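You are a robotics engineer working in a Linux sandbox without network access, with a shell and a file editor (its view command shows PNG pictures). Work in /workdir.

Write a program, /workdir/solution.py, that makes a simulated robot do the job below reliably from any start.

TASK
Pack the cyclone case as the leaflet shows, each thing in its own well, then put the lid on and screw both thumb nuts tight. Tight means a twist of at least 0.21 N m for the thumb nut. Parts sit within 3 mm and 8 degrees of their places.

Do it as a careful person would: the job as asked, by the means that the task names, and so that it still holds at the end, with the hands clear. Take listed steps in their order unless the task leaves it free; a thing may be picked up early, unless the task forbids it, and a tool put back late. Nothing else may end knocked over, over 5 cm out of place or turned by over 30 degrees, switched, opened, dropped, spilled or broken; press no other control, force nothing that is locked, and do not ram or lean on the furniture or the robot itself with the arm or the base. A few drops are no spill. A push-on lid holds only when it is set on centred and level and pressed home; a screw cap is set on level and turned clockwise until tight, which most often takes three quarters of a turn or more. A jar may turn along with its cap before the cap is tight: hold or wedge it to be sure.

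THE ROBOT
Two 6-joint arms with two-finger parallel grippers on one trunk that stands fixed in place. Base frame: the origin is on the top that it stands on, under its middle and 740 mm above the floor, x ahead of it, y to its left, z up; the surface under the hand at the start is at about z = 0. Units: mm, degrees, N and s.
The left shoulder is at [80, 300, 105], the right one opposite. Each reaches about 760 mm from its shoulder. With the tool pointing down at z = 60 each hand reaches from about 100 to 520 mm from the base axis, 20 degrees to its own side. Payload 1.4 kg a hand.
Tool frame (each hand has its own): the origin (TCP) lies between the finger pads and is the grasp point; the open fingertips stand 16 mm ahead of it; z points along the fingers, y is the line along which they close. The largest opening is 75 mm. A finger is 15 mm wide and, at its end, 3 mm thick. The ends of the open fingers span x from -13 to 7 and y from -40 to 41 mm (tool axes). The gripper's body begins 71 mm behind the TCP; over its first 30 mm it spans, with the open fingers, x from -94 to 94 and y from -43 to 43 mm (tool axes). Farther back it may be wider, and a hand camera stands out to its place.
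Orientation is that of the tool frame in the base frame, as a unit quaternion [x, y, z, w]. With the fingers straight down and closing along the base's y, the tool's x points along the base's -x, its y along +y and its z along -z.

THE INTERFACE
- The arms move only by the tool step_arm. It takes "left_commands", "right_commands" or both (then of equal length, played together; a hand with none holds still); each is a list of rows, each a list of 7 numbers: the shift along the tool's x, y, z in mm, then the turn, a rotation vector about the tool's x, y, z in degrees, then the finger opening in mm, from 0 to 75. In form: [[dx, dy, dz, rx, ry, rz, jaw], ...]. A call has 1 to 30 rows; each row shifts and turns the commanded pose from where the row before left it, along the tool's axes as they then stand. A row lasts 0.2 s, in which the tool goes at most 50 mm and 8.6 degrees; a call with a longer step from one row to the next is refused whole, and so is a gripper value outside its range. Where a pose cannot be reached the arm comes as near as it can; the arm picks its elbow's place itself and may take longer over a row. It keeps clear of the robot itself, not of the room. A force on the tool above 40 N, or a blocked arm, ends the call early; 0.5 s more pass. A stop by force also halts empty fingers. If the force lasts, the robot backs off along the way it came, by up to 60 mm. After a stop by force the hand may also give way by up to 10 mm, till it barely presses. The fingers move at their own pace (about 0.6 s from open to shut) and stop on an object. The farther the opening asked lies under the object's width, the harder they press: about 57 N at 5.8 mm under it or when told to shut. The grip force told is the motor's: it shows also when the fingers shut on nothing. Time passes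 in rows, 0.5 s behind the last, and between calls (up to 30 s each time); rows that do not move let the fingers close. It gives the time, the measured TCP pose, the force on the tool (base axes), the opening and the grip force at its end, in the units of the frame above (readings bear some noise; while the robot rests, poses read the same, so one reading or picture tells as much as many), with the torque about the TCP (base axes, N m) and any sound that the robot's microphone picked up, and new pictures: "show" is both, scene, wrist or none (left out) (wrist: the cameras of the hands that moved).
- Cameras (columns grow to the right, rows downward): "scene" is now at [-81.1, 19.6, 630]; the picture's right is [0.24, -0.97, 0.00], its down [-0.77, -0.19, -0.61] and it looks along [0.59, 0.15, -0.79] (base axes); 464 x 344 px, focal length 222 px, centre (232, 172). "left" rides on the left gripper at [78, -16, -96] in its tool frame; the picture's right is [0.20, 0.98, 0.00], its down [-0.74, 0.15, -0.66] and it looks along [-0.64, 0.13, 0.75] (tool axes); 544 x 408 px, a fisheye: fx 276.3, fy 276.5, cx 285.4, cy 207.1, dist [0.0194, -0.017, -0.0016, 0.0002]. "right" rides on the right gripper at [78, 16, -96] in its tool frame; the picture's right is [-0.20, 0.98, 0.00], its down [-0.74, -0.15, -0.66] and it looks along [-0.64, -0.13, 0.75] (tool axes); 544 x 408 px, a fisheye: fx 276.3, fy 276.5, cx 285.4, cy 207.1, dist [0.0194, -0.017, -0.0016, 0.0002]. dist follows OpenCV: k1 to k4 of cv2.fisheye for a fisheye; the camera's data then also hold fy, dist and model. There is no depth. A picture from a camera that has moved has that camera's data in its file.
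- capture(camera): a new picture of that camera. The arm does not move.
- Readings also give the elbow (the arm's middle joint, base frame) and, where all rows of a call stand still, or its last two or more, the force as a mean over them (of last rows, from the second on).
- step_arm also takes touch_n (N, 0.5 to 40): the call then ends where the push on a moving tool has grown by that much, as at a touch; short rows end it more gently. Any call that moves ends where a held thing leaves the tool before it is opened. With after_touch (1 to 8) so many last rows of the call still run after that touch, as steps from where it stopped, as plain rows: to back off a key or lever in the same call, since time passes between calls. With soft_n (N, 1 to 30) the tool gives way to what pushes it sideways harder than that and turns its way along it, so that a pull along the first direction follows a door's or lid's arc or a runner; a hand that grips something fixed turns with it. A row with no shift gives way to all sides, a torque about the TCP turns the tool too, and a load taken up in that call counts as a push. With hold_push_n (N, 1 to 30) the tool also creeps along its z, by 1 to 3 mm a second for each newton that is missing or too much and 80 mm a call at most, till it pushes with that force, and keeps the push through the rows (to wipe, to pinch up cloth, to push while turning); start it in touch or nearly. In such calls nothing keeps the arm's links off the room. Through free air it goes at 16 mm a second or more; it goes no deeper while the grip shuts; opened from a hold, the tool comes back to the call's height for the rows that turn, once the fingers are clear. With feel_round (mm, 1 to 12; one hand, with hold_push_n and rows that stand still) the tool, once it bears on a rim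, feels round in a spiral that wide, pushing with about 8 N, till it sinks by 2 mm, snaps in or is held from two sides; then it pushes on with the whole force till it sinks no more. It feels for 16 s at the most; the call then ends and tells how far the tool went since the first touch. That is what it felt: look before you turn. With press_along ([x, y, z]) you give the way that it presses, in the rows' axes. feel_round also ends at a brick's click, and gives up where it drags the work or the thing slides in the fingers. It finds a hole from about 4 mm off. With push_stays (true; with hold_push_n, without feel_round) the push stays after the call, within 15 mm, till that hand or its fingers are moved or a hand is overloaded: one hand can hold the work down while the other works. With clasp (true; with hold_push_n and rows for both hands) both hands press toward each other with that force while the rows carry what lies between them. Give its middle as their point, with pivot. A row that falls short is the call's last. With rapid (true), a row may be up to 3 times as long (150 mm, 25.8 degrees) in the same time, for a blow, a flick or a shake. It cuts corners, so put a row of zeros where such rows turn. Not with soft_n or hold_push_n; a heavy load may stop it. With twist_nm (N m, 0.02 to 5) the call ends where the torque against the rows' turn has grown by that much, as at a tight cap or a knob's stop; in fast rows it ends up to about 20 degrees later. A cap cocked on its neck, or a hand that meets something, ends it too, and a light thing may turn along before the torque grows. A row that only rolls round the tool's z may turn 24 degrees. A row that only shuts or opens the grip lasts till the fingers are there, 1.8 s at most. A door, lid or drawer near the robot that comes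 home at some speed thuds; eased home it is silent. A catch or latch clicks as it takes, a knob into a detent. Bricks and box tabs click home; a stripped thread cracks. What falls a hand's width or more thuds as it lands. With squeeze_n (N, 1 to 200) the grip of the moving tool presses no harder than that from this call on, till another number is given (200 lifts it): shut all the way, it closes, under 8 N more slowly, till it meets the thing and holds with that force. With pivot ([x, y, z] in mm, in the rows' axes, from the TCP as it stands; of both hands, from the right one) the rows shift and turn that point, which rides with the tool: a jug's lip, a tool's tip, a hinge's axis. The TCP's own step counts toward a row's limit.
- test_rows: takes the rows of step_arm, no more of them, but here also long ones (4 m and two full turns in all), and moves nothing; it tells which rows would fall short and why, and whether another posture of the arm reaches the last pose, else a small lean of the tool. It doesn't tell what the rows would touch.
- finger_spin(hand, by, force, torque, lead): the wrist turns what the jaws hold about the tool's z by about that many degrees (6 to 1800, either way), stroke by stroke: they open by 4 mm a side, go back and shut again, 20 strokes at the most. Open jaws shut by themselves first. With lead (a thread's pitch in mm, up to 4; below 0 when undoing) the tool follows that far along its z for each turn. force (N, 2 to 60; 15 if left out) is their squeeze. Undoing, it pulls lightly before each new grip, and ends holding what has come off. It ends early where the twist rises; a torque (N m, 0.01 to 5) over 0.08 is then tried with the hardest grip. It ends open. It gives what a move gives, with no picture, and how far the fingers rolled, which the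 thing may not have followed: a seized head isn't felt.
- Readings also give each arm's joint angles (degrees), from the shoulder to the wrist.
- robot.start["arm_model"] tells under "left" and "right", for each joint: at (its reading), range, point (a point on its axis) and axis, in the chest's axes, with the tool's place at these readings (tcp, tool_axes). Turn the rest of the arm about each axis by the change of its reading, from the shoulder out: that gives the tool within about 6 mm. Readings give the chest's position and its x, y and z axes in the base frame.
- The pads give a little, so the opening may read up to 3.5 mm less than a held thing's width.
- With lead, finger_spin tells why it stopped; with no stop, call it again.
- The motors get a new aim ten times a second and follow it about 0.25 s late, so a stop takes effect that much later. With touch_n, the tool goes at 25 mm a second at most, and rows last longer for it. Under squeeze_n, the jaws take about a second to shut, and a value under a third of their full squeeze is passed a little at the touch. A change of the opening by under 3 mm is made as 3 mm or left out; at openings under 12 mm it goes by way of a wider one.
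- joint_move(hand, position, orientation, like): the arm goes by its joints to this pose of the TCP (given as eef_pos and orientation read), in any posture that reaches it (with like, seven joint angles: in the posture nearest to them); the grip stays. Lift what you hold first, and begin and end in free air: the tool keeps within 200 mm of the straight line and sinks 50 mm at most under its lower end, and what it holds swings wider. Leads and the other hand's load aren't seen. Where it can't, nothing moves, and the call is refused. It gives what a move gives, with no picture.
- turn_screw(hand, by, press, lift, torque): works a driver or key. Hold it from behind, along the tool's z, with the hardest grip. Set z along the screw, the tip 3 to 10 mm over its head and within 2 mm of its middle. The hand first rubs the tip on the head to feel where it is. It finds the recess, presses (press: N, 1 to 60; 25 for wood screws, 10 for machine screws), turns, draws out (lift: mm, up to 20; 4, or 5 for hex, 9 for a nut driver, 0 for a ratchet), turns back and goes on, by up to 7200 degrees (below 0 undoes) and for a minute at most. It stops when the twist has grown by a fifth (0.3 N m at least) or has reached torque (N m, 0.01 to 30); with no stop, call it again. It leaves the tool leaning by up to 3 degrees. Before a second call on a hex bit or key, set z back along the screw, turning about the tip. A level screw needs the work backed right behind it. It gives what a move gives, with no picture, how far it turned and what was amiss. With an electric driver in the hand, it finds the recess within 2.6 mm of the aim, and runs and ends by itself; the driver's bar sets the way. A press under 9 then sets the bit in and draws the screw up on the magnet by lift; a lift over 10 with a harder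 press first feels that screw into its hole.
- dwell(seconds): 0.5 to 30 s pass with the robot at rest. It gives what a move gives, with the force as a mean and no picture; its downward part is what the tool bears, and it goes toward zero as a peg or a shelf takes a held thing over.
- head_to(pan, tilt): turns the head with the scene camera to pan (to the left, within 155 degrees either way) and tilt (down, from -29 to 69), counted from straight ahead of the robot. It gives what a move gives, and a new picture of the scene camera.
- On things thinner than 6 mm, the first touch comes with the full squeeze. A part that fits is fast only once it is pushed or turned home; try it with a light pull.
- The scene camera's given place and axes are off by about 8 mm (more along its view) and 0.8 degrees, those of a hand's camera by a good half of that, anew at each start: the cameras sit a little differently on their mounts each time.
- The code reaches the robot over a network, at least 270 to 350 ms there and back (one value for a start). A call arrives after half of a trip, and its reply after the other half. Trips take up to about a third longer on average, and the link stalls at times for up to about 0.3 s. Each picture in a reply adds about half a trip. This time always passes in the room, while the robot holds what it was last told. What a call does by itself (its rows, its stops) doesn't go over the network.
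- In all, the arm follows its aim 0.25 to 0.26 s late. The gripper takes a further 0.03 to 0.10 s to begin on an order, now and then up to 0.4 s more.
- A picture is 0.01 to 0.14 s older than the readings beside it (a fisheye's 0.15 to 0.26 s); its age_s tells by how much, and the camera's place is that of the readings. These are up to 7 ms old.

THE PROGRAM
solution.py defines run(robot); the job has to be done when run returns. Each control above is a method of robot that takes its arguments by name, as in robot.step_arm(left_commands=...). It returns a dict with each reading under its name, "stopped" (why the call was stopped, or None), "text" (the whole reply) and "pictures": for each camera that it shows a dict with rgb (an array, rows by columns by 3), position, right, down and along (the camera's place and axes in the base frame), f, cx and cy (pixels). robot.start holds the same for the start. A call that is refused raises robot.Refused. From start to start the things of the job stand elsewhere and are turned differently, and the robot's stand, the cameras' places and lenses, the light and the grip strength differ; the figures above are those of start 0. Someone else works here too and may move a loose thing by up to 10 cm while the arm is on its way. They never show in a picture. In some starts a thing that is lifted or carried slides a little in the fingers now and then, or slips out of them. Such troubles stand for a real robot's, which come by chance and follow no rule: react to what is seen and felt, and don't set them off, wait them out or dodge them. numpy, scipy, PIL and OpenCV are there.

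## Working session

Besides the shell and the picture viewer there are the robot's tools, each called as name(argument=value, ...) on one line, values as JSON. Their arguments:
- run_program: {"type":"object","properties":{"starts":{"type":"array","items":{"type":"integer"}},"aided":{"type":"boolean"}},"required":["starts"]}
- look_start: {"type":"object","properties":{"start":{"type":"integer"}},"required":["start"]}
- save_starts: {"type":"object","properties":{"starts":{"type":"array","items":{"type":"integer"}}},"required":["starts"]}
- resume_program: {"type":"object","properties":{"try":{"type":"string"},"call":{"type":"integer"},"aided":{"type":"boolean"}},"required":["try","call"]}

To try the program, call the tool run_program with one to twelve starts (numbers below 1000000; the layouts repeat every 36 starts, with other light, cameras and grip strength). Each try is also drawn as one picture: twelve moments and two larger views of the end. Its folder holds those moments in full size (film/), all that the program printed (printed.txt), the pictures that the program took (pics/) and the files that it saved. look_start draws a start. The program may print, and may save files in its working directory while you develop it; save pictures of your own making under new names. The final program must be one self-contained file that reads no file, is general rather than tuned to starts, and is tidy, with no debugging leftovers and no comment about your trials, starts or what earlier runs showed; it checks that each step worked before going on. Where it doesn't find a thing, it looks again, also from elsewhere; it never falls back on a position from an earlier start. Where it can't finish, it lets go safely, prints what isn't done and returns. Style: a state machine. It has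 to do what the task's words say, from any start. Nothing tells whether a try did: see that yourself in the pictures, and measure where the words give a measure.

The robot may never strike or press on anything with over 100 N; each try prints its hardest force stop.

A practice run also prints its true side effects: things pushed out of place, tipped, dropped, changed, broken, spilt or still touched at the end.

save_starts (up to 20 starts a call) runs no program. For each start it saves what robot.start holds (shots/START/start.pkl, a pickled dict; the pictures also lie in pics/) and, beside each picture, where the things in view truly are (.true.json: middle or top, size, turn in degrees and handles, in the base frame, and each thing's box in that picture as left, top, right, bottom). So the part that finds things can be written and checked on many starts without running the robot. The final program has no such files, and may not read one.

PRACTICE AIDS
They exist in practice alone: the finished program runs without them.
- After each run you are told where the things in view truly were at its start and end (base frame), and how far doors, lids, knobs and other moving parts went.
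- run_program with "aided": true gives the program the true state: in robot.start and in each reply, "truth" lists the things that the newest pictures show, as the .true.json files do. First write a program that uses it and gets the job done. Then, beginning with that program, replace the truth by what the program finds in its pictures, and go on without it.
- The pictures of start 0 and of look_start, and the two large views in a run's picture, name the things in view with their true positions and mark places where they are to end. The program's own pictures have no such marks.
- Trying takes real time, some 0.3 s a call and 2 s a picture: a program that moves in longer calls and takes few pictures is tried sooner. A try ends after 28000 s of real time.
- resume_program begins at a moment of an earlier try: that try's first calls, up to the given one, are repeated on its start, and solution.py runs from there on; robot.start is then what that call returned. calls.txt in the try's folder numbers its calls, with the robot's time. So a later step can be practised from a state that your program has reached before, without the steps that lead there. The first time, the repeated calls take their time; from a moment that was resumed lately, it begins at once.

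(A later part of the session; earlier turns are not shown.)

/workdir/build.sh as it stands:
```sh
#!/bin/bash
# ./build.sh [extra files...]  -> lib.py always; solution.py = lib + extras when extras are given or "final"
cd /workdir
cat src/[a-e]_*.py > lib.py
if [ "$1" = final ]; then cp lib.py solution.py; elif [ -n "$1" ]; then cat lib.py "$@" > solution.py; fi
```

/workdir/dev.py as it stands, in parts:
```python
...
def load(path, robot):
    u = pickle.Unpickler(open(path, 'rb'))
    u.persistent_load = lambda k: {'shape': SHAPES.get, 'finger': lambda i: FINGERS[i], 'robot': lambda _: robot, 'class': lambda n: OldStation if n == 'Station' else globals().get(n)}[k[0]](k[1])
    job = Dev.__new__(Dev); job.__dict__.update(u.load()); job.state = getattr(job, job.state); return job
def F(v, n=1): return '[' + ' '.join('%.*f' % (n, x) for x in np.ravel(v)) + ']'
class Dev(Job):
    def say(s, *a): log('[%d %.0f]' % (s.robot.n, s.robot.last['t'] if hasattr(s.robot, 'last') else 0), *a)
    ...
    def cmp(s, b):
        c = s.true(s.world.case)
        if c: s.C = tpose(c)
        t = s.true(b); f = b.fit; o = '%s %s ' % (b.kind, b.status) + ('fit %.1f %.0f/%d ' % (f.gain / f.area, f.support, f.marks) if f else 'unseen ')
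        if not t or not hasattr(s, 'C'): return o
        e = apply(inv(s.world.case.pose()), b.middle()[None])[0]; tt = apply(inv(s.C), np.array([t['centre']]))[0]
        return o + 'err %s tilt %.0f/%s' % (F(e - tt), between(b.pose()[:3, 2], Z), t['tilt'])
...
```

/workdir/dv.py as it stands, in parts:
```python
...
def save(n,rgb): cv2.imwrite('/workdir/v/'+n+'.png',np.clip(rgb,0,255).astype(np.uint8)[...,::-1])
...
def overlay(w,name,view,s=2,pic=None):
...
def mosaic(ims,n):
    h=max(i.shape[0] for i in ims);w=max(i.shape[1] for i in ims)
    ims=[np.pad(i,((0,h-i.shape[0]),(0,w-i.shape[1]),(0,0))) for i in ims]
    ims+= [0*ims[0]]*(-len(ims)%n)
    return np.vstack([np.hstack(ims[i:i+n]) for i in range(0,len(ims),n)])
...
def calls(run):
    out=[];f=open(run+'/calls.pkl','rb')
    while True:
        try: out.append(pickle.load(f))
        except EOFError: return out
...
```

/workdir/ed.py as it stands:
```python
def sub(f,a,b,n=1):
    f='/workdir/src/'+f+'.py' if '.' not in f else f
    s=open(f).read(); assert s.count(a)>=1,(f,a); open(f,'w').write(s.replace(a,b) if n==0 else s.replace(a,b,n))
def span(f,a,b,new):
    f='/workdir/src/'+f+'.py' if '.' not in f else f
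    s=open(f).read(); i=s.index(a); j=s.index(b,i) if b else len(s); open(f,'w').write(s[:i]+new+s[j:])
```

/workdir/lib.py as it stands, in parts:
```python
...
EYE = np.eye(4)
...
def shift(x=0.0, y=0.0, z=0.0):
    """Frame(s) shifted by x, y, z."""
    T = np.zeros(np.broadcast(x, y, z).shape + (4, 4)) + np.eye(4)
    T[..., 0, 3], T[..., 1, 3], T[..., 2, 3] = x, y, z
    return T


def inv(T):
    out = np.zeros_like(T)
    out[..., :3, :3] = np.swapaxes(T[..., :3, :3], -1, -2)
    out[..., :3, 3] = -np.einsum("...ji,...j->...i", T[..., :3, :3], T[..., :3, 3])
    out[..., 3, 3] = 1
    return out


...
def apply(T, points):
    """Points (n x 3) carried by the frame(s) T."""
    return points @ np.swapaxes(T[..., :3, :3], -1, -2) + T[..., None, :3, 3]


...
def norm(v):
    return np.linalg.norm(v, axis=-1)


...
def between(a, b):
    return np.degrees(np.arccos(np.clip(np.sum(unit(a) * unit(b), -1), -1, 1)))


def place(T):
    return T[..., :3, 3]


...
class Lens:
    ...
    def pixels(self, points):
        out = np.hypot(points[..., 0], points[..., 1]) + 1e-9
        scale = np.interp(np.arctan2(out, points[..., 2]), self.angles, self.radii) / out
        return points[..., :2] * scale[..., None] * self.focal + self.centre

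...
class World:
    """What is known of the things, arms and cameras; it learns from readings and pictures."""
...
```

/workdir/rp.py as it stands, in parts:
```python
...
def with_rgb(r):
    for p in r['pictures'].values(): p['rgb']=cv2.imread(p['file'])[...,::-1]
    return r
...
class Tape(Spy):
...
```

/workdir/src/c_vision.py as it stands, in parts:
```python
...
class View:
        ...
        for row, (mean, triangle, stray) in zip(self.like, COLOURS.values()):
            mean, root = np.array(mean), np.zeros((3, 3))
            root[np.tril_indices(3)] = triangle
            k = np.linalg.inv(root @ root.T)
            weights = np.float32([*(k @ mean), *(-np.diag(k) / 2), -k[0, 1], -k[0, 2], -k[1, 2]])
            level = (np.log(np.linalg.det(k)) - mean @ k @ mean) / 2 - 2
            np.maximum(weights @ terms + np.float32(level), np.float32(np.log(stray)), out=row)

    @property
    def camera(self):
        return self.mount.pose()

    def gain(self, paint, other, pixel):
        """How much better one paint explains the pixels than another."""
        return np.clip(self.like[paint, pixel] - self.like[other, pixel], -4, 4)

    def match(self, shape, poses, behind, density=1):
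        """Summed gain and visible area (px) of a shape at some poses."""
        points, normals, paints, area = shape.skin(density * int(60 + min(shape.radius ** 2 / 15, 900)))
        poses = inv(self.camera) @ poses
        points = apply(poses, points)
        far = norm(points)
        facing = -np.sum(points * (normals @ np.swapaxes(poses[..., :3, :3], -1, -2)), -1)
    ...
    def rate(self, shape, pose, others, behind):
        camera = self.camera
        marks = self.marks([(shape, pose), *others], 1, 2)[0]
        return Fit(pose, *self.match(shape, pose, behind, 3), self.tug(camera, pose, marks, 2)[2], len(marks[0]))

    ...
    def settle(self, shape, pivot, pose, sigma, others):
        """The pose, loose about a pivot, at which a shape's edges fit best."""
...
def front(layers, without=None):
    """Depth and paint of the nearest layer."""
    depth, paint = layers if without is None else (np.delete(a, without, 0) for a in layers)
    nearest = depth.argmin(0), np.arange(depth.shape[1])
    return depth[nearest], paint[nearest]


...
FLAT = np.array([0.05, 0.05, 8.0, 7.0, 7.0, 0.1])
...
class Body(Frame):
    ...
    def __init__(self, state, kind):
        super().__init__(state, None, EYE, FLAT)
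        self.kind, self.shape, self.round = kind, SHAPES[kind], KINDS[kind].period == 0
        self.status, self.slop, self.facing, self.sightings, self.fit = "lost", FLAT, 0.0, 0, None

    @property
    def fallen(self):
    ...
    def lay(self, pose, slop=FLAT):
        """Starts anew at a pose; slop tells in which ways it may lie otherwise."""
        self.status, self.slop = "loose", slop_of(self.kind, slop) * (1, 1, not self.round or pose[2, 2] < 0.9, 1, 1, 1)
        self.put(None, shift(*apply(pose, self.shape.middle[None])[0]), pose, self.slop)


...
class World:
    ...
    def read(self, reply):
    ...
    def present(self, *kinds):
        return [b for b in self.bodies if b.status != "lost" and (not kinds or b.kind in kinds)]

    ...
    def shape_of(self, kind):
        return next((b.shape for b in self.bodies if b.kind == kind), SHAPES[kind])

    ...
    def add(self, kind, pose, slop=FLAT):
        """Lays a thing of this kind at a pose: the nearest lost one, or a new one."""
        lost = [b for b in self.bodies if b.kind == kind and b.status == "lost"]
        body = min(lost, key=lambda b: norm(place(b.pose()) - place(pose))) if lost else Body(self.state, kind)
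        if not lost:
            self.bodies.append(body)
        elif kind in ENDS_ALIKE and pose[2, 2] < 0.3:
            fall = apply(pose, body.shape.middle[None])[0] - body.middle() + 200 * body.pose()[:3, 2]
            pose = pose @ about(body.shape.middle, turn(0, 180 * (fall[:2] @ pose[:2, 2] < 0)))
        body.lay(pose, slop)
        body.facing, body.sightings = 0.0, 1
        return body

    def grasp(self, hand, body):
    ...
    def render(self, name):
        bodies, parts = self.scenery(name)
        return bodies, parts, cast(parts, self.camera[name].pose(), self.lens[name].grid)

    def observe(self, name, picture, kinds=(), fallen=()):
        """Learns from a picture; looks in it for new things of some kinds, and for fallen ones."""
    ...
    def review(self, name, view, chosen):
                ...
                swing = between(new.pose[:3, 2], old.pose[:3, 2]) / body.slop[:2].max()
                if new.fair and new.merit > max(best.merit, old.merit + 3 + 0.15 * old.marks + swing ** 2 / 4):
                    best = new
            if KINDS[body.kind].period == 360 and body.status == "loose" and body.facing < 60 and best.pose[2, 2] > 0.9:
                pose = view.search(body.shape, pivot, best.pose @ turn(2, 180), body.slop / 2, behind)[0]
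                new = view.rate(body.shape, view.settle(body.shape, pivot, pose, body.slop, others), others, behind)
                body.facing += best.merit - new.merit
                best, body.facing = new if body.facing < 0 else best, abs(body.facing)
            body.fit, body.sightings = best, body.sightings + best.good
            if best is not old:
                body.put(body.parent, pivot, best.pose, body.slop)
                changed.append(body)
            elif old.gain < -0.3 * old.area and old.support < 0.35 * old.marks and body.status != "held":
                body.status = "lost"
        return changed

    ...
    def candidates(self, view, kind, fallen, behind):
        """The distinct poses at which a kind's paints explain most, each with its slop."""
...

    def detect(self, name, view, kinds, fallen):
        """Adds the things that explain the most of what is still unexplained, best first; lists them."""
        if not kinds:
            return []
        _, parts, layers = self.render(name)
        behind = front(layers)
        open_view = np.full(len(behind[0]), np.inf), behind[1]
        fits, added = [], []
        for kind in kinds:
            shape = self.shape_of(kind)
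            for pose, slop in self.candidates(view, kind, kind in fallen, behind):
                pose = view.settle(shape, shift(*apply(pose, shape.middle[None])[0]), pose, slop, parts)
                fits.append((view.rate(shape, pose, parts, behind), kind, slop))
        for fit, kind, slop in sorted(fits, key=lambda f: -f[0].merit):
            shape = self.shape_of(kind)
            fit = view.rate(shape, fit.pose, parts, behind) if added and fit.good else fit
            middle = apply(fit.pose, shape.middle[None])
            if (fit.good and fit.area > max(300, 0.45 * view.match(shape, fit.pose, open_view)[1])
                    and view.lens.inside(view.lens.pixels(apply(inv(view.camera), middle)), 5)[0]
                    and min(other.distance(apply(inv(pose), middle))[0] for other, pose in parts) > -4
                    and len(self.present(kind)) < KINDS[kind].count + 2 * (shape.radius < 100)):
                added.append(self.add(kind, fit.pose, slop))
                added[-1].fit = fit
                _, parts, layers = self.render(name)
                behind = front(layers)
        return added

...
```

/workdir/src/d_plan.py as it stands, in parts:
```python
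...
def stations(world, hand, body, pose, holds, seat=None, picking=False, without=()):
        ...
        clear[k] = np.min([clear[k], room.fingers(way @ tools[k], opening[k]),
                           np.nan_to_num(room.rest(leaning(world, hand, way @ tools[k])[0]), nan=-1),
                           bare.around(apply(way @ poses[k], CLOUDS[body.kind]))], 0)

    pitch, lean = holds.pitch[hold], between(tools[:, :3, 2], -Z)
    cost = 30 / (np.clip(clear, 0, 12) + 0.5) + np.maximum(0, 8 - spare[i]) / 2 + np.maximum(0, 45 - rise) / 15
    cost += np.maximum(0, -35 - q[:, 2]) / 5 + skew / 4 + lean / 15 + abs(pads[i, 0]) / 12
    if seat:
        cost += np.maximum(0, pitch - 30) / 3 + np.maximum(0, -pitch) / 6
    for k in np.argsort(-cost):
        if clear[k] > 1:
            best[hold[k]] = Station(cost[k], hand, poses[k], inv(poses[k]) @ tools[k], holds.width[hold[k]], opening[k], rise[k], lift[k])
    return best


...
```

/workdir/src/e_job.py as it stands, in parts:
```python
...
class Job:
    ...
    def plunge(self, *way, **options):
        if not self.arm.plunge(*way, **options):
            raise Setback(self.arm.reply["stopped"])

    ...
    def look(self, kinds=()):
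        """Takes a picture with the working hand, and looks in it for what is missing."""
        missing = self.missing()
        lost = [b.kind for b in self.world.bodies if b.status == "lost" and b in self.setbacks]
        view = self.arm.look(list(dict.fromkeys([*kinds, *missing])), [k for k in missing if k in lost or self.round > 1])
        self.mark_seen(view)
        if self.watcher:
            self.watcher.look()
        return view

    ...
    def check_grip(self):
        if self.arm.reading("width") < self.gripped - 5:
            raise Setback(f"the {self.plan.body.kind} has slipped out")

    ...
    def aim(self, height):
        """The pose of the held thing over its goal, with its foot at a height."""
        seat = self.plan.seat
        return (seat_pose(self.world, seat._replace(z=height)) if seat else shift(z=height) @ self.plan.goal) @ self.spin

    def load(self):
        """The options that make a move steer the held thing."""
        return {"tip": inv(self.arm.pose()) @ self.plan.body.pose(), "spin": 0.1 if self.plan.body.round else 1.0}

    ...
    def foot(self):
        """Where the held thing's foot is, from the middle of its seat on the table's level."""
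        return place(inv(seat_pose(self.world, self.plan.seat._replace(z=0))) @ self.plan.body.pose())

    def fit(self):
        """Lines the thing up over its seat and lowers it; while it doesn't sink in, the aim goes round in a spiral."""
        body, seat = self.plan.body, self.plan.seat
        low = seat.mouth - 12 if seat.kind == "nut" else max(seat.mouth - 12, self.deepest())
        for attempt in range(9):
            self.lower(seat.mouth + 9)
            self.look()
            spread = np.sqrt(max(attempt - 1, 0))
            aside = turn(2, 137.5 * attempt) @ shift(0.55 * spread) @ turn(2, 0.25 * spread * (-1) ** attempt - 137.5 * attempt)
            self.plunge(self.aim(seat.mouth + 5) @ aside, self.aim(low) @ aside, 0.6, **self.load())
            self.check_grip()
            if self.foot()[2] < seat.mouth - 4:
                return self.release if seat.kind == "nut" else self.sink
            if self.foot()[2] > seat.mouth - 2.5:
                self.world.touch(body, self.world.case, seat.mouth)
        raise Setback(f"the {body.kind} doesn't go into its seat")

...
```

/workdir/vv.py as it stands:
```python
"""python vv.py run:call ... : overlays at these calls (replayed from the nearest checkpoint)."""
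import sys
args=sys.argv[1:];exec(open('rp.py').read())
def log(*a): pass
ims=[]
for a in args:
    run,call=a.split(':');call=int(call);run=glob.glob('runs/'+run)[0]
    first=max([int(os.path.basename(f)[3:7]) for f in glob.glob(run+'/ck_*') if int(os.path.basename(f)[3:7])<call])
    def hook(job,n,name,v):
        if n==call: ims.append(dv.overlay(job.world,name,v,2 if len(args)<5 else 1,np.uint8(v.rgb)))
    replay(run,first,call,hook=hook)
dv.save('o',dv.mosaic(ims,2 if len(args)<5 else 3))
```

```bash
cd /workdir; cp -r src old/src_ctx8; cat ed.py; cat > e.py <<'E'
from ed import *
V='src/c_vision.py';J='src/e_job.py'
sub(V,'''self.status, self.slop, self.facing, self.sightings, self.fit = "lost", FLAT, 0.0, 0, None
''','''self.status, self.slop, self.facing, self.sightings, self.fit = "lost", FLAT, 0.0, 0, None
        self.strayed = False
''')
sub(V,'''        body.lay(pose, slop)
        body.facing, body.sightings = 0.0, 1
        return body
''','''        body.lay(pose, slop)
        body.facing, body.sightings = 0.0, 1
        return body
''')
sub(V,'''            body.fit, body.sightings = best, body.sightings + best.good
            if best is not old:
''','''            if body.strayed and body.parent is None and best.support < 0.7 * best.marks:
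                for new, slop in self.fits(view, body.kind, True, behind, others):
                    middle = apply(new.pose, body.shape.middle[None])[0]
                    if new.good and new.rank > best.rank + 5 and norm(middle - place(pivot)) < body.shape.radius:
                        best, pivot, body.slop = new, shift(*middle), slop
            body.fit, body.sightings = best, body.sightings + best.good
            if best is not old:
''')
sub(V,'''    @property
    def good(self):''','''    @property
    def rank(self):
        """Where a picture leaves it open, a thing more likely stands than lies."""
        return self.merit + 4 * (self.pose[2, 2] > 0.9)

    @property
    def good(self):''')
span(V,'''    def detect(self, name''','''            shape = self.shape_of(kind)
            fit = view.rate''','''    def fits(self, view, kind, fallen, behind, parts):
        """How well each candidate of a kind fits, with its slop."""
        shape = self.shape_of(kind)
        for pose, slop in self.candidates(view, kind, fallen, behind):
            pose = view.settle(shape, shift(*apply(pose, shape.middle[None])[0]), pose, slop, parts)
            yield view.rate(shape, pose, parts, behind), slop

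    def detect(self, name, view, kinds, fallen):
        """Adds the things that explain the most of what is still unexplained, best first; lists them."""
        if not kinds:
            return []
        _, parts, layers = self.render(name)
        behind, added = front(layers), []
        open_view = np.full(len(behind[0]), np.inf), behind[1]
        fits = [(fit, slop, kind) for kind in kinds for fit, slop in self.fits(view, kind, kind in fallen, behind, parts)]
        for fit, slop, kind in sorted(fits, key=lambda f: -f[0].rank):
''')
sub(V,"added[-1].fit = fit","added[-1].fit, added[-1].strayed = fit, kind in fallen")
sub(J,'''b.status == "lost" and b in self.setbacks]''','''b.status == "lost" and (b.sightings > 1 or b.strayed)]''')
sub(J,"if k in lost or self.round > 1]","if k in lost or self.round]")
sub(J,"""        for attempt in range(9):
""","""        lead = EYE
        for attempt in range(9):
""")
sub(J,"""            self.plunge(self.aim(seat.mouth + 5) @ aside, self.aim(low) @ aside, 0.6, **self.load())
            self.check_grip()
            if self.foot()[2] < seat.mouth - 4:
                return self.release if seat.kind == "nut" else self.sink
""","""            top, bottom = (lead @ self.aim(height) @ aside for height in (seat.mouth + 5, low))
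            self.plunge(top, bottom, 0.6, **self.load())
            self.check_grip()
            if self.foot()[2] < np.clip(low + 3.7, seat.mouth - 4, seat.mouth - 2):
                return self.release if seat.kind == "nut" else self.sink
            lead = shift(*0.2 * (place(bottom) - place(body.pose()))[:2])
""")
sub(J,'''        """Lines the thing up over its seat and lowers it; while it doesn't sink in, the aim goes round in a spiral."""''','''        """Lines the thing up over its seat and lowers it; while it doesn't sink in, the aim goes round in a spiral.

        A thing that meets the rim skids as the joints give, so the next aim lies a little against that way.
        """''')
sub('src/d_plan.py',"np.maximum(0, pitch - 30) / 3 +","np.maximum(0, pitch - 30) / 3 + np.maximum(0, pitch - 40) / 1.5 +")
E
python e.py; sed -n '/def detect/,/return added/p' src/c_vision.py; ./build.sh
cat > pas.py <<'E'
"""python pas.py RUN ck last kind [show..]: feeds pictures to the checkpointed world without the job's logic"""
import sys
a=sys.argv[1:];sys.argv=['x'];exec(open('rp.py').read())
run=glob.glob('runs/'+a[0])[0];first,last,kind=int(a[1]),int(a[2]),a[3];show=list(map(int,a[4:]))
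ck=sorted(glob.glob(run+'/ck_%04d_*'%first),key=os.path.getmtime)[0];rb=Tape(run,first,last);job=load(ck,rb);w=job.world;ims=[]
for b in w.bodies:
    b.__dict__.setdefault('strayed',False)
    if b.status=='held' and os.environ.get('LOSE'): b.lay(b.pose());b.status='lost'
for n in range(first+1,last+1):
    name,k,r=rb.C[n-rb.base];w.read(r)
    for c,p in with_rgb(r)['pictures'].items():
        missing=job.missing();lost=[b.kind for b in w.bodies if b.status=='lost' and (b.sightings>1 or b.strayed)];t=time.time()
        v=w.observe(c,p,missing,[k for k in missing if k in lost]);rb.truth=r.get('truth')
        print(n,c,'%.1fs'%(time.time()-t),*['%s %s tilt %.0f s%d |'%(job.cmp(b),F(b.middle(),0),between(b.pose()[:3,2],Z),b.sightings) for b in w.present(kind) if b.status!='packed'])
        if n in show: ims.append(dv.overlay(w,c,v,2 if len(show)<5 else 1,p['rgb']))
if ims: dv.save('o',dv.mosaic(ims,2 if len(show)<5 else 3))
E
LOSE=1 python pas.py 029_start17 892 970 nut | cut -c1-150;  python pas.py 029_start15 339 372 bandage | cut -c1-150
```

```text
def sub(f,a,b,n=1):
    f='/workdir/src/'+f+'.py' if '.' not in f else f
    s=open(f).read(); assert s.count(a)>=1,(f,a); open(f,'w').write(s.replace(a,b) if n==0 else s.replace(a,b,n))
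def span(f,a,b,new):
    f='/workdir/src/'+f+'.py' if '.' not in f else f
    s=open(f).read(); i=s.index(a); j=s.index(b,i) if b else len(s); open(f,'w').write(s[:i]+new+s[j:])
    def detect(self, name, view, kinds, fallen):
        """Adds the things that explain the most of what is still unexplained, best first; lists them."""
        if not kinds:
            return []
        _, parts, layers = self.render(name)
        behind, added = front(layers), []
        open_view = np.full(len(behind[0]), np.inf), behind[1]
        fits = [(fit, slop, kind) for kind in kinds for fit, slop in self.fits(view, kind, kind in fallen, behind, parts)]
        for fit, slop, kind in sorted(fits, key=lambda f: -f[0].rank):
            shape = self.shape_of(kind)
            fit = view.rate(shape, fit.pose, parts, behind) if added and fit.good else fit
            middle = apply(fit.pose, shape.middle[None])
            if (fit.good and fit.area > max(300, 0.45 * view.match(shape, fit.pose, open_view)[1])
                    and view.lens.inside(view.lens.pixels(apply(inv(view.camera), middle)), 5)[0]
                    and min(other.distance(apply(inv(pose), middle))[0] for other, pose in parts) > -4
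                    and len(self.present(kind)) < KINDS[kind].count + 2 * (shape.radius < 100)):
                added.append(self.add(kind, fit.pose, slop))
                added[-1].fit, added[-1].strayed = fit, kind in fallen
                _, parts, layers = self.render(name)
                behind = front(layers)
        return added
896 left 0.4s nut loose fit 3.3 29/52  [334 -98 16] tilt 90 s1 |
899 right 0.4s nut loose fit 3.2 44/53  [336 -97 11] tilt 180 s2 | nut loose fit 2.1 10/20  [104 -266 11] tilt 0 s1 |
902 left 0.1s nut loose fit 3.5 34/38  [336 -98 11] tilt 180 s3 | nut loose unseen  [104 -266 11] tilt 0 s1 |
904 left 0.1s nut loose unseen  [336 -98 11] tilt 180 s3 | nut loose unseen  [104 -266 11] tilt 0 s1 |
906 left 0.1s nut loose unseen  [336 -98 11] tilt 180 s3 | nut loose unseen  [104 -266 11] tilt 0 s1 |
908 left 0.1s nut loose unseen  [336 -98 11] tilt 180 s3 | nut loose unseen  [104 -266 11] tilt 0 s1 |
910 left 0.2s nut loose fit 3.4 34/41  [335 -98 11] tilt 180 s4 | nut loose unseen  [103 -266 11] tilt 0 s1 |
913 right 0.1s nut loose fit 2.4 45/53  [335 -98 11] tilt 180 s5 | nut loose unseen  [103 -265 11] tilt 0 s1 |
915 right 0.1s nut loose unseen  [335 -98 11] tilt 180 s5 | nut loose unseen  [103 -265 11] tilt 0 s1 |
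918 left 0.1s nut loose unseen  [335 -98 11] tilt 180 s5 | nut loose unseen  [103 -265 11] tilt 0 s1 |
920 left 0.1s nut loose unseen  [335 -98 11] tilt 180 s5 | nut loose unseen  [103 -265 11] tilt 0 s1 |
922 left 0.3s nut loose fit 1.1 2/8  [335 -98 11] tilt 180 s5 | nut loose unseen  [103 -265 11] tilt 0 s1 |
924 left 0.1s nut loose unseen  [335 -98 11] tilt 180 s5 | nut loose unseen  [103 -266 11] tilt 0 s1 |
926 left 0.1s nut loose unseen  [335 -98 11] tilt 180 s5 | nut loose unseen  [103 -266 11] tilt 0 s1 |
928 left 0.4s nut loose fit 3.0 30/42  [334 -102 14] tilt 47 s6 | nut loose unseen  [103 -265 11] tilt 0 s1 |
931 right 0.4s nut loose fit 2.4 40/43  [332 -100 11] tilt 0 s7 | nut loose unseen  [103 -265 11] tilt 0 s1 |
933 right 0.1s nut loose fit 2.7 49/59  [332 -100 11] tilt 0 s8 | nut loose fit 1.3 5/16  [102 -266 11] tilt 0 s1 |
936 right 0.1s nut loose fit 3.1 52/59  [332 -100 11] tilt 0 s9 | nut loose fit 1.8 5/17  [103 -266 11] tilt 0 s1 |
939 left 0.1s nut loose fit 3.5 50/59  [332 -100 11] tilt 0 s10 | nut loose unseen  [102 -266 11] tilt 0 s1 |
941 left 0.3s nut loose fit 3.2 33/45  [332 -100 11] tilt 0 s11 | nut loose unseen  [102 -266 11] tilt 0 s1 |
949 left 0.2s nut loose fit 3.5 48/59  [332 -100 11] tilt 0 s12 | nut loose unseen  [101 -266 11] tilt 0 s1 |
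952 right 0.2s nut loose fit 3.0 55/60  [332 -101 11] tilt 0 s13 | nut loose unseen  [101 -267 11] tilt 0 s1 |
954 right 0.1s nut loose fit 3.0 39/49  [332 -101 11] tilt 0 s14 | nut loose unseen  [101 -267 11] tilt 0 s1 |
963 right 0.2s nut loose fit 2.9 56/60  [332 -101 11] tilt 0 s15 | nut loose unseen  [101 -267 11] tilt 0 s1 |
967 left 0.1s nut loose fit 3.5 50/57  [332 -101 11] tilt 0 s16 | nut loose fit 3.9 3/12  [101 -267 11] tilt 0 s1 |
969 left 0.1s nut loose fit 3.0 42/59  [332 -101 11] tilt 0 s17 | nut loose unseen  [101 -267 11] tilt 0 s1 |
343 right 0.4s bandage loose fit 3.6 69/79 err [0.6 -0.2 -0.2] tilt 90/90 [390 -91 18] tilt 90 s1 |
345 right 0.3s bandage loose fit 3.7 67/71 err [0.7 -0.3 -0.1] tilt 90/90 [390 -91 18] tilt 90 s2 |
347 right 0.2s bandage loose fit 2.5 53/68 err [0.8 -0.3 -0.1] tilt 90/90 [390 -91 18] tilt 90 s3 |
350 left 0.5s bandage loose fit 1.2 53/77 err [0.8 -0.3 -0.1] tilt 90/90 [390 -91 18] tilt 90 s4 |
353 right 0.2s bandage loose fit 3.3 63/68 err [0.8 -0.3 -0.1] tilt 90/90 [390 -91 18] tilt 90 s5 |
355 right 0.2s bandage loose unseen err [0.8 -0.3 -0.1] tilt 90/90 [390 -91 18] tilt 90 s5 |
358 left 0.4s bandage loose fit 1.8 27/38 err [0.8 -0.3 -0.1] tilt 90/90 [390 -91 18] tilt 90 s6 |
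360 left 0.5s bandage loose fit 1.5 38/55 err [0.9 -0.3 -0.0] tilt 90/90 [390 -91 18] tilt 90 s7 |
362 left 0.4s bandage loose fit 3.0 62/74 err [0.9 -0.4 0.0] tilt 90/90 [390 -91 18] tilt 90 s8 |
366 right 0.4s bandage loose fit 3.5 72/81 err [0.9 -0.4 0.0] tilt 90/90 [390 -91 18] tilt 90 s9 |
370 left 0.2s bandage loose unseen err [0.9 -0.4 0.0] tilt 90/90 [390 -91 18] tilt 90 s9 |
372 left 0.3s bandage loose unseen err [0.9 -0.4 0.0] tilt 90/90 [390 -91 18] tilt 90 s9 |
```

```bash
cd /workdir; cat > e.py <<'E'
from ed import *
V='src/c_vision.py'
sub(V,"if body.strayed and body.parent is None and best.support < 0.7 * best.marks:","if body.strayed and body.parent is None and (body.fallen or best.support < 0.7 * best.marks):")
sub(V,"new.rank > best.rank + 5 and","new.rank > best.rank + 3 and")
sub('dev.py',"job.state = getattr(job, job.state); return job","job.state = getattr(job, job.state)\n    for b in job.world.bodies: b.__dict__.setdefault('strayed', False)\n    return job")
E
python e.py; ./build.sh; grep -B1 "doesn't show clearly" runs/029_start1[345]/log.txt | grep look | cut -c1-150; python vv.py 029_start13:536 029_start13:558 029_start13:770 029_start13:778 029_start14:403 029_start15:163 2>&1 | tail -3
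```

```text
runs/029_start13/log.txt-[536 1103]    look bandage loose fit 2.9 28/70 err [0.3 -0.6 -0.9] tilt 0/0
runs/029_start13/log.txt-[558 1153]    look bandage loose fit 2.3 17/69 err [0.3 -0.3 -0.9] tilt 0/0
runs/029_start13/log.txt-[770 1728]    look nut loose unseen 
runs/029_start13/log.txt-[778 1740]    look nut loose unseen 
runs/029_start14/log.txt-[403 888]    look bandage loose fit 2.6 32/83 err [0.5 -0.3 -0.6] tilt 0/0
runs/029_start15/log.txt-[164 403]    look flask loose fit 0.5 41/90 err [-0.2 0.6 -0.7] tilt 0/0
  File "<string>", line 1777, in look
  File "<string>", line 1443, in look
KeyError: 'left'
```

View /workdir/v/o.png

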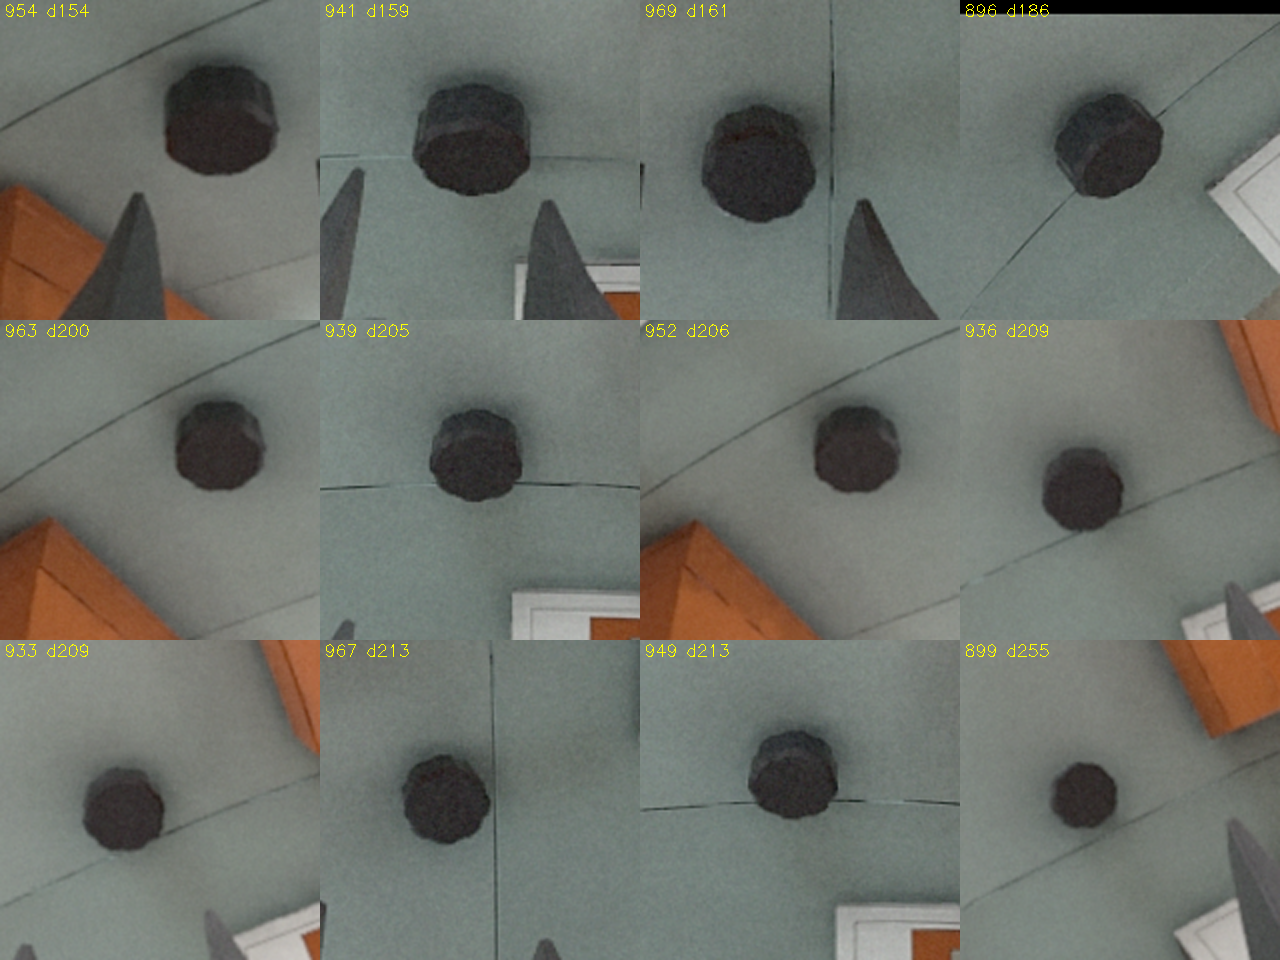

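```bash
cd /workdir; cat > vv.py <<'E'
"""python vv.py run:call ... : overlays at these calls (pictures fed passively from the nearest checkpoint)."""
import sys
args=sys.argv[1:];sys.argv=['x'];exec(open('rp.py').read())
if os.path.exists('v/o.png'): os.remove('v/o.png')
ims=[]
for a in args:
    run,call=a.split(':');call=int(call);run=glob.glob('runs/'+run)[0]
    first=max([int(os.path.basename(f)[3:7]) for f in glob.glob(run+'/ck_*') if int(os.path.basename(f)[3:7])<call])
    ck=sorted(glob.glob(run+'/ck_%04d_*'%first),key=os.path.getmtime)[-1];rb=Tape(run,first,call);job=load(ck,rb);w=job.world
    for n in range(first+1,call+1):
        name,k,r=rb.C[n-rb.base];w.read(r)
        for c,p in with_rgb(r)['pictures'].items():
            v=w.observe(c,p,job.missing());rb.truth=r.get('truth')
            if n==call:
                im=dv.overlay(w,c,v,2 if len(args)<5 else 1,p['rgb']);cv2.putText(im,a[4:],(4,16),0,.5,(255,255,0),1);ims.append(im)
                print(a,job.plan and job.cmp(job.plan.body))
dv.save('o',dv.mosaic(ims,2 if len(args)<5 else 3))
E
python vv.py 029_start13:536 029_start13:558 029_start13:770 029_start13:778 029_start14:403 029_start15:163 2>&1 | tail -8
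```

```text
029_start13:536 bandage loose fit 2.7 34/74 err [-0.0 -0.4 -0.9] tilt 0/0
029_start13:558 bandage loose fit 2.4 16/70 err [0.3 -0.3 -0.9] tilt 0/0
029_start13:770 nut loose unseen 
029_start13:778 nut loose unseen 
029_start14:403 bandage loose fit 2.6 32/83 err [0.5 -0.3 -0.6] tilt 0/0
```

View /workdir/v/o.png

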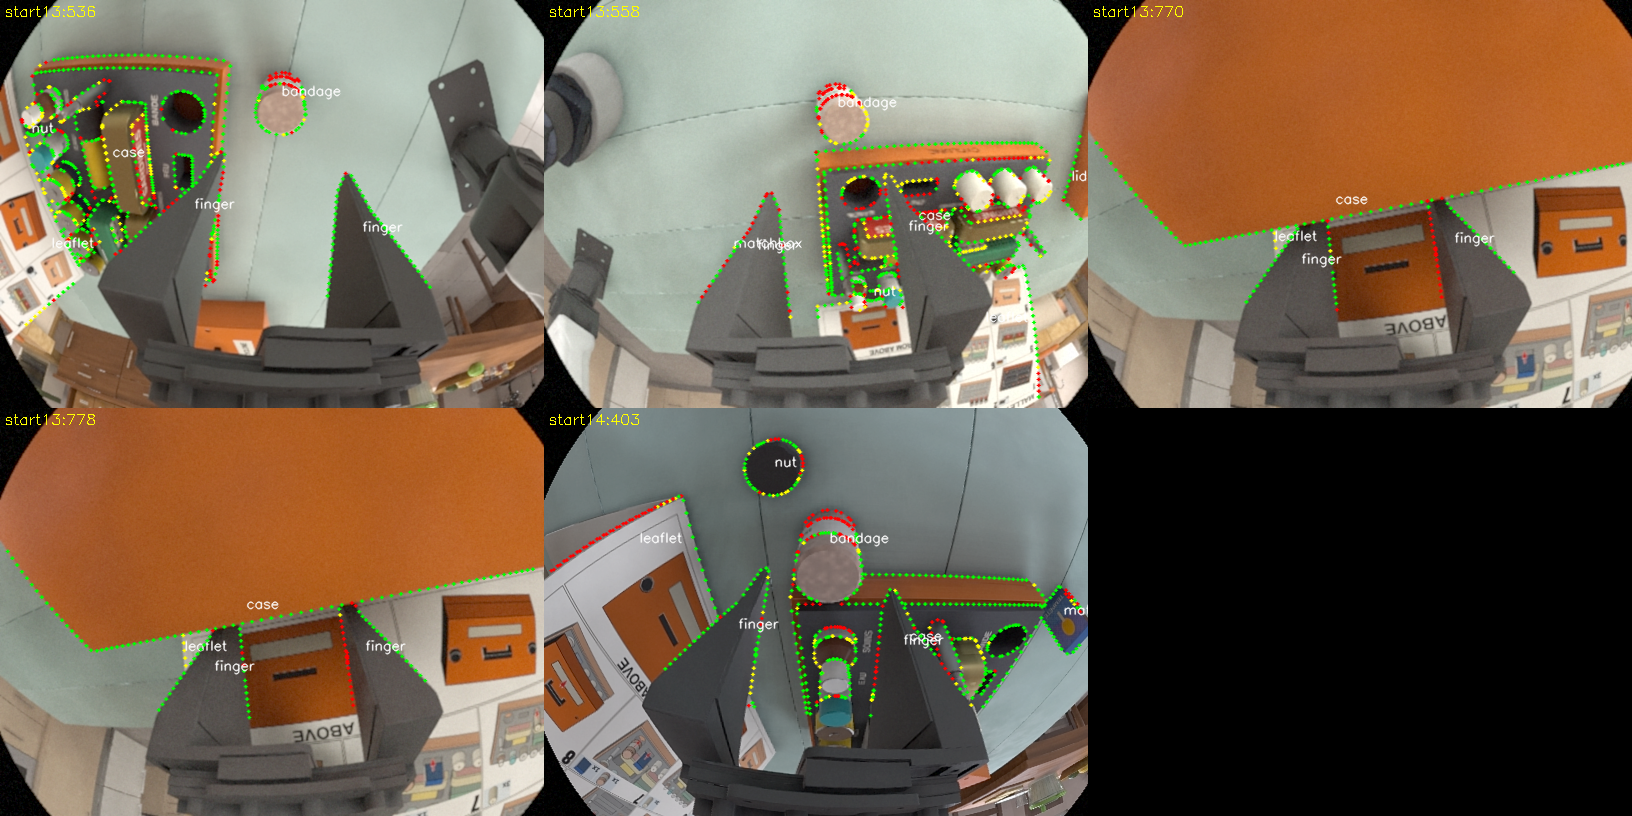

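```bash
cd /workdir; for s in 11 13 19 12 16; do echo == $s; grep -A42 "DROP\|left the tool" runs/029_start$s/log.txt | grep "DROP\|left the\|choose > appr\|+\|SETB\|loose" | grep -v "survey" | cut -c1-150 | awk '/DROP|left the/{n=0} n++<11' ; done
```

```text
== 11
[182 416] DROP radio
[185 422] SETBACK lift Setback('dropped on purpose')
[188 425]    look radio lost fit 2.4 96/134 err [-14.3 4.7 103.3] tilt 71/0 +radio[199 -254 32]
[190 431] choose > approach radio left cost 15 lean 32 open 69 at [198 -253 32] -> (-58, 21) cpu 2
[192 438]    look radio loose fit 2.4 75/103 err [1.3 0.3 1.2] tilt 0/0 -bandage
[196 453]    look  +bandage[420 -151 26]
[198 458] choose > approach radio left cost 15 lean 32 open 69 at [198 -252 32] -> (-58, 21) cpu 2
[202 474]    look radio loose fit 2.4 79/106 err [0.8 0.1 1.3] tilt 0/0
[204 477]    look radio loose fit 2.6 91/115 err [0.8 0.1 1.3] tilt 0/0
[219 506]    look radio loose fit 3.6 87/103 err [-0.1 -0.9 1.4] tilt 1/0
[219 506] choose > approach torch right cost 17 lean 0 open 71 at [181 -35 15] -> (56, 21) cpu 1
[324 744] DROP candle
[327 750] SETBACK lift Setback('dropped on purpose')
[330 754]    look candle loose fit 3.1 21/27 err [2.2 0.5 -0.1] tilt 90/90 +candle[303 213 15]
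[332 759] choose > approach candle left cost 6 lean 0 open 52 at [528 282 28] -> (-13, -71) cpu 1
[334 768]    look candle loose fit 3.5 31/33 err [0.0 1.4 -0.6] tilt 0/0
[336 770]    look candle loose fit 3.4 36/39 err [-0.0 1.2 -0.5] tilt 0/0
[353 803]    look candle loose fit 3.9 17/18 err [-0.1 0.0 -0.6] tilt 0/0
[353 803] choose > approach candle left cost 49 lean 0 open 52 at [302 214 15] -> table[106 -76 15] cpu 1
[355 810]    look candle loose fit 3.6 32/35 err [0.9 -0.1 0.1] tilt 90/90
[357 813]    look candle loose fit 3.2 48/51 err [0.9 -0.0 0.1] tilt 90/90
[369 838]    look candle loose fit 3.1 32/38 err [-0.4 -0.2 0.0] tilt 90/90 -bandage
== 13
[547 1126] DROP matchbox
[550 1134] SETBACK lift Setback('dropped on purpose')
[553 1138]    look matchbox loose fit 2.1 48/51 err [1.3 0.8 -0.2] tilt 90/90 +matchbox[268 -83 8]
[556 1148] choose > approach bandage right cost 10 lean 0 open 58 at [208 140 26] -> (102, -71) cpu 1
[558 1153]    look bandage loose fit 2.3 17/69 err [0.3 -0.3 -0.9] tilt 0/0
[558 1153] SETBACK approach Setback("the bandage doesn't show clearly")
[561 1158]    look bandage loose fit 2.4 20/68 err [0.3 -0.4 -0.9] tilt 0/0
[561 1158] choose > approach bandage left cost 16 lean 5 open 58 at [208 140 26] -> (102, -71) cpu 1
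[565 1174]    look bandage loose fit 3.1 38/76 err [0.2 -0.4 -0.9] tilt 0/0
[567 1177]    look bandage loose fit 3.3 58/97 err [0.2 -0.4 -0.9] tilt 0/0
[584 1212]    look bandage loose fit 4.0 22/42 err [-0.4 0.7 -0.8] tilt 3/0
== 19
[126 287] DROP flask
[129 293] SETBACK lift Setback('dropped on purpose')
[132 296]    look flask loose fit 1.5 39/68 err [-0.1 -0.2 -0.0] tilt 90/90 +flask[373 273 14]
[134 300] choose > approach tube left cost 8 lean 20 open 46 at [561 223 33] -> (63, 71) cpu 1
[136 307]    look tube loose fit 2.0 52/63 err [-0.2 -0.0 -0.2] tilt 0/0
[138 310]    look tube loose fit 2.6 54/65 err [-0.2 0.0 -0.2] tilt 0/0
[168 361]    look tube loose fit 3.7 30/33 err [0.3 0.1 0.1] tilt 1/0
[168 361] choose > approach flask left cost 57 lean 0 open 36 at [372 274 14] -> table[92 -84 14] cpu 1
[170 369]    look flask loose fit 1.1 43/65 err [-0.3 -0.2 -0.0] tilt 90/90
[172 372]    look flask loose fit 0.4 48/80 err [-0.2 -0.1 0.0] tilt 90/90
[403 844] DROP matchbox
[406 852] SETBACK lift Setback('dropped on purpose')
[409 855]    look matchbox loose fit 2.4 28/29 err [1.2 -0.4 0.1] tilt 90/90 +matchbox[230 204 8]
[411 859] choose > approach matchbox left cost 37 lean 30 open 45 at [230 203 8] -> (43, -71) cpu 1
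[413 863]    look matchbox loose fit 2.4 38/39 err [1.2 -0.3 0.1] tilt 90/90
[415 866]    look matchbox loose fit 2.3 52/53 err [1.1 -0.2 0.2] tilt 90/90
[436 904]    look matchbox loose fit 3.3 19/26 err [0.2 1.4 0.3] tilt 1/0
[440 914] choose > approach lid left cost 29 lean 50 open 47 at [605 505 42] -> table[280 400 0] cpu 0
[442 920]    look lid loose fit 2.2 166/178 
[444 922]    look lid loose fit 2.1 208/266 
== 12
[457 932] SETBACK lift Setback('stopped in row 4 (left hand): the held thing left the tool; the commanded pose is now the measured one')
[460 936]    look lid loose fit 2.0 210/239  +lid[280 399 42]
[462 942] choose > approach lid left cost 12 lean 5 open 35 at [280 399 42] -> (0, 0) cpu 0
[464 946]    look lid loose fit 2.0 220/237 
[466 949]    look lid loose fit 1.9 243/263 
[489 991]    look lid loose fit 3.1 82/96 
[489 991] choose > approach nut left cost 7 lean 0 open 54 at [271 -149 11] -> (122.0, 0) cpu 1
[492 1005]    look nut loose fit 3.0 45/52 
[494 1008]    look nut loose fit 3.3 48/56 
== 16
[436 899] SETBACK lift Setback('stopped in row 4 (left hand): the held thing left the tool; the commanded pose is now the measured one')
[439 902]    look tin loose fit 1.4 121/146 err [0.3 0.3 0.0] tilt 90/90 +tin[248 -39 12]
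[441 906] choose > approach tin left cost 14 lean 28 open 65 at [617 225 30] -> (56.0, -25) cpu 1
[444 918]    look tin loose fit 2.3 101/114 err [-0.0 0.3 -0.4] tilt 0/0
[446 921]    look tin loose fit 2.4 109/129 err [-0.0 0.5 -0.4] tilt 0/0
[462 954]    look tin loose fit 3.3 52/62 err [0.5 0.2 -0.0] tilt 1/0
[462 954] choose > approach tin right cost 62 lean 30 open 74 at [248 -39 12] -> table[94 -115 51] cpu 1
[466 969]    look tin loose fit 0.9 113/129 err [0.1 -0.1 0.2] tilt 90/90
[468 973]    look tin loose fit 1.2 113/141 err [0.1 -0.1 0.2] tilt 90/90
[481 999]    look tin loose fit 2.2 55/68 err [0.3 0.4 0.1] tilt 90/90
[481 999] choose > approach tin left cost 22 lean 60 open 46 at [120 -98 51] -> (-56.0, -25) cpu 0
```

```bash
cd /workdir; for s in 11 12 13 14 16 17 19 20 22; do echo == $s; awk '/survey > choose/{go=1} go' runs/029_start$s/log.txt | grep "look.* [-+][a-z]" | sed 's/fit.*tilt [0-9/]*//' | cut -c1-110 | head -14; done; python - <<'E'
import dv,numpy as np
for s in (11,12,13,14,16,17,19,20,22):
    C=dv.calls('runs/029_start%d'%s);seen={}
    for n,(name,k,r) in enumerate(C):
        for t in r.get('truth') or []:
            if t['foot_top_z'][0]<1 and t['tilt']<3:
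                key=t['name'];p=np.array(t['centre'][:2]);L=seen.setdefault(key,[])
                if all(np.linalg.norm(p-q)>6 for q,_ in L): L.append((p,n))
    print(s,{k:[(p.round().tolist(),n) for p,n in v if n>40] for k,v in seen.items() if any(n>40 for p,n in v)})
E
```

```text
== 11
[188 425]    look radio lost  +radio[199 -254 32]
[192 438]    look radio loose  -bandage
[196 453]    look  +bandage[420 -151 26]
[330 754]    look candle loose  +candle[303 213 15]
[369 838]    look candle loose  -bandage
[373 851]    look  +bandage[419 -152 26]
== 12
[52 137]    look battery lost  -battery
[58 152]    look  +battery[67 -98 29]
[460 936]    look lid loose fit 2.0 210/239  +lid[280 399 42]
== 13
[553 1138]    look matchbox loose  +matchbox[268 -83 8]
== 14
[32 105]    look battery lost  -battery
[35 112]    look  +battery[119 37 29]
[205 474]    look radio held  -tin
[238 538]    look  +tin[600 226 30]
[244 554]    look torch loose  -tin
[247 563]    look  +tin[600 225 30]
[253 578]    look torch loose  -tin
[256 587]    look  +tin[600 225 30]
[262 602]    look torch loose  -tin
[265 611]    look  +tin[600 225 30]
== 16
[439 902]    look tin loose  +tin[248 -39 12]
== 17
[67 193]    look battery held  -tube
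[75 207]    look battery loose  +tube[626 209 33] -tin
[77 211]    look  +tin[728 243 30]
[81 225]    look battery loose  -matchbox
[83 230]    look  +matchbox[452 -36 27]
[134 364]    look  +matchbox[448 -39 27]
[141 387]    look battery loose  -matchbox
[144 394]    look  +matchbox[448 -39 27]
[185 502]    look  +matchbox[448 -39 27]
[222 600]    look  +matchbox[448 -39 27]
[229 626]    look battery loose  -matchbox
[232 632]    look  +matchbox[448 -39 27]
[253 681]    look  +matchbox[448 -40 27]
[260 708]    look battery loose  -matchbox
== 19
[132 296]    look flask loose  +flask[373 273 14]
[185 396]    look flask lost  -flask
[188 407]    look  +flask[120 -107 14]
[192 418]    look flask loose  -torch
[196 432]    look  +torch[196 87 14]
[409 855]    look matchbox loose  +matchbox[230 204 8]
== 20
[54 140]    look battery loose  -torch
[57 146]    look  +torch[236 135 14] -tin
[62 159]    look  +tin[239 -83 30]
[366 748]    look tin held  -case
[373 762]    look  +case[427 89 51]
== 22
[53 164]    look battery held  -bandage
[63 182]    look  +bandage[329 -46 26]
11 {'pocket radio': [([204.0, -252.0], 184)]}
12 {'large battery': [([71.0, -97.0], 51)]}
13 {'storm candle': [([128.0, -105.0], 506)]}
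14 {'tablet tube': [([122.0, -108.0], 171)]}
16 {'pocket torch': [([113.0, -99.0], 326)], 'storm candle': [([379.0, 398.0], 506), ([113.0, -100.0], 691)]}
17 {}
19 {'large battery': [([582.0, 120.0], 94)]}
20 {'flat sardine tin': [([210.0, -60.0], 368)]}
22 {'large battery': [([263.0, 190.0], 68)]}
```

```bash
cd /workdir; cat > lo.py <<'E'
"""python lo.py run:call:kind ... : how a thing was rated where it got lost"""
import sys
args=sys.argv[1:];sys.argv=['x'];exec(open('rp.py').read())
ims=[];plain=World.review
for a in args:
    run,call,kind=a.split(':');call=int(call);run=glob.glob('runs/'+run)[0]
    first=max([int(os.path.basename(f)[3:7]) for f in glob.glob(run+'/ck_*') if int(os.path.basename(f)[3:7])<call])
    ck=sorted(glob.glob(run+'/ck_%04d_*'%first),key=os.path.getmtime)[-1];rb=Tape(run,first,call);job=load(ck,rb);w=job.world
    def review(w,name,view,chosen):
        if n==call and any(b.kind==kind for b in chosen):
            im=dv.overlay(w,name,view,2,p['rgb']);r=plain(w,name,view,chosen);B=[b for b in chosen if b.kind==kind and b.fit]
            if not B: print(a,'unseen');return r
            b=min(B,key=lambda b:b.fit.gain/b.fit.area);l=apply(inv(view.camera),b.middle()[None]);u=np.int32(view.lens.pixels(l)[0]*2)+200
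            print(a,b.status,'d %.0f area %.0f col %.2f edges %.0f/%d'%(norm(l)[0],b.fit.area,b.fit.gain/b.fit.area,b.fit.support,b.fit.marks),u//2-100)
            im=np.pad(im,((400,400),(400,400),(0,0)))[u[1]:u[1]+400,u[0]:u[0]+400].copy();cv2.putText(im,a[4:],(4,16),0,.5,(255,255,0),1);ims.append(im);return r
        return plain(w,name,view,chosen)
    World.review=review
    for n in range(first+1,call+1):
        name,k,r=rb.C[n-rb.base];w.read(r)
        for c,p in with_rgb(r)['pictures'].items(): w.observe(c,p,job.missing())
dv.save('o',dv.mosaic(ims,4))
E
python lo.py 029_start11:192:bandage 029_start11:369:bandage 029_start14:205:tin 029_start14:244:tin 029_start17:67:tube 029_start17:75:tin 029_start17:81:matchbox 029_start17:141:matchbox 029_start19:185:flask 029_start19:192:torch 029_start20:54:torch 029_start20:366:case 029_start22:53:bandage 029_start15:217:torch
```

```text
029_start11:192:bandage lost d 390 area 319 col -0.92 edges 7/25 [385 240]
029_start11:369:bandage lost d 423 area 914 col -0.37 edges 13/60 [408 276]
029_start14:205:tin lost d 236 area 303 col -2.56 edges 0/8 [395 -50]
029_start14:244:tin lost d 492 area 497 col -0.41 edges 4/15 [503 323]
029_start17:67:tube lost d 272 area 361 col -1.22 edges 2/8 [557 108]
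029_start17:75:tin lost d 394 area 341 col -2.65 edges 0/9 [564 109]
029_start17:81:matchbox lost d 337 area 892 col -0.85 edges 5/17 [200 172]
029_start17:141:matchbox lost d 300 area 641 col -0.82 edges 2/9 [158 223]
029_start19:185:flask held d 146 area 5463 col -3.95 edges 1/95 [277 216]
029_start19:192:torch lost d 319 area 1193 col -0.51 edges 10/31 [ 92 138]
029_start20:54:torch lost d 350 area 591 col -2.69 edges 3/17 [411 220]
029_start20:366:case lost d 256 area 269 col -1.52 edges 2/7 [681 154]
029_start22:53:bandage lost d 239 area 467 col -0.58 edges 2/13 [509   3]
029_start15:217:torch lost d 246 area 352 col -1.12 edges 0/4 [565  50]
```

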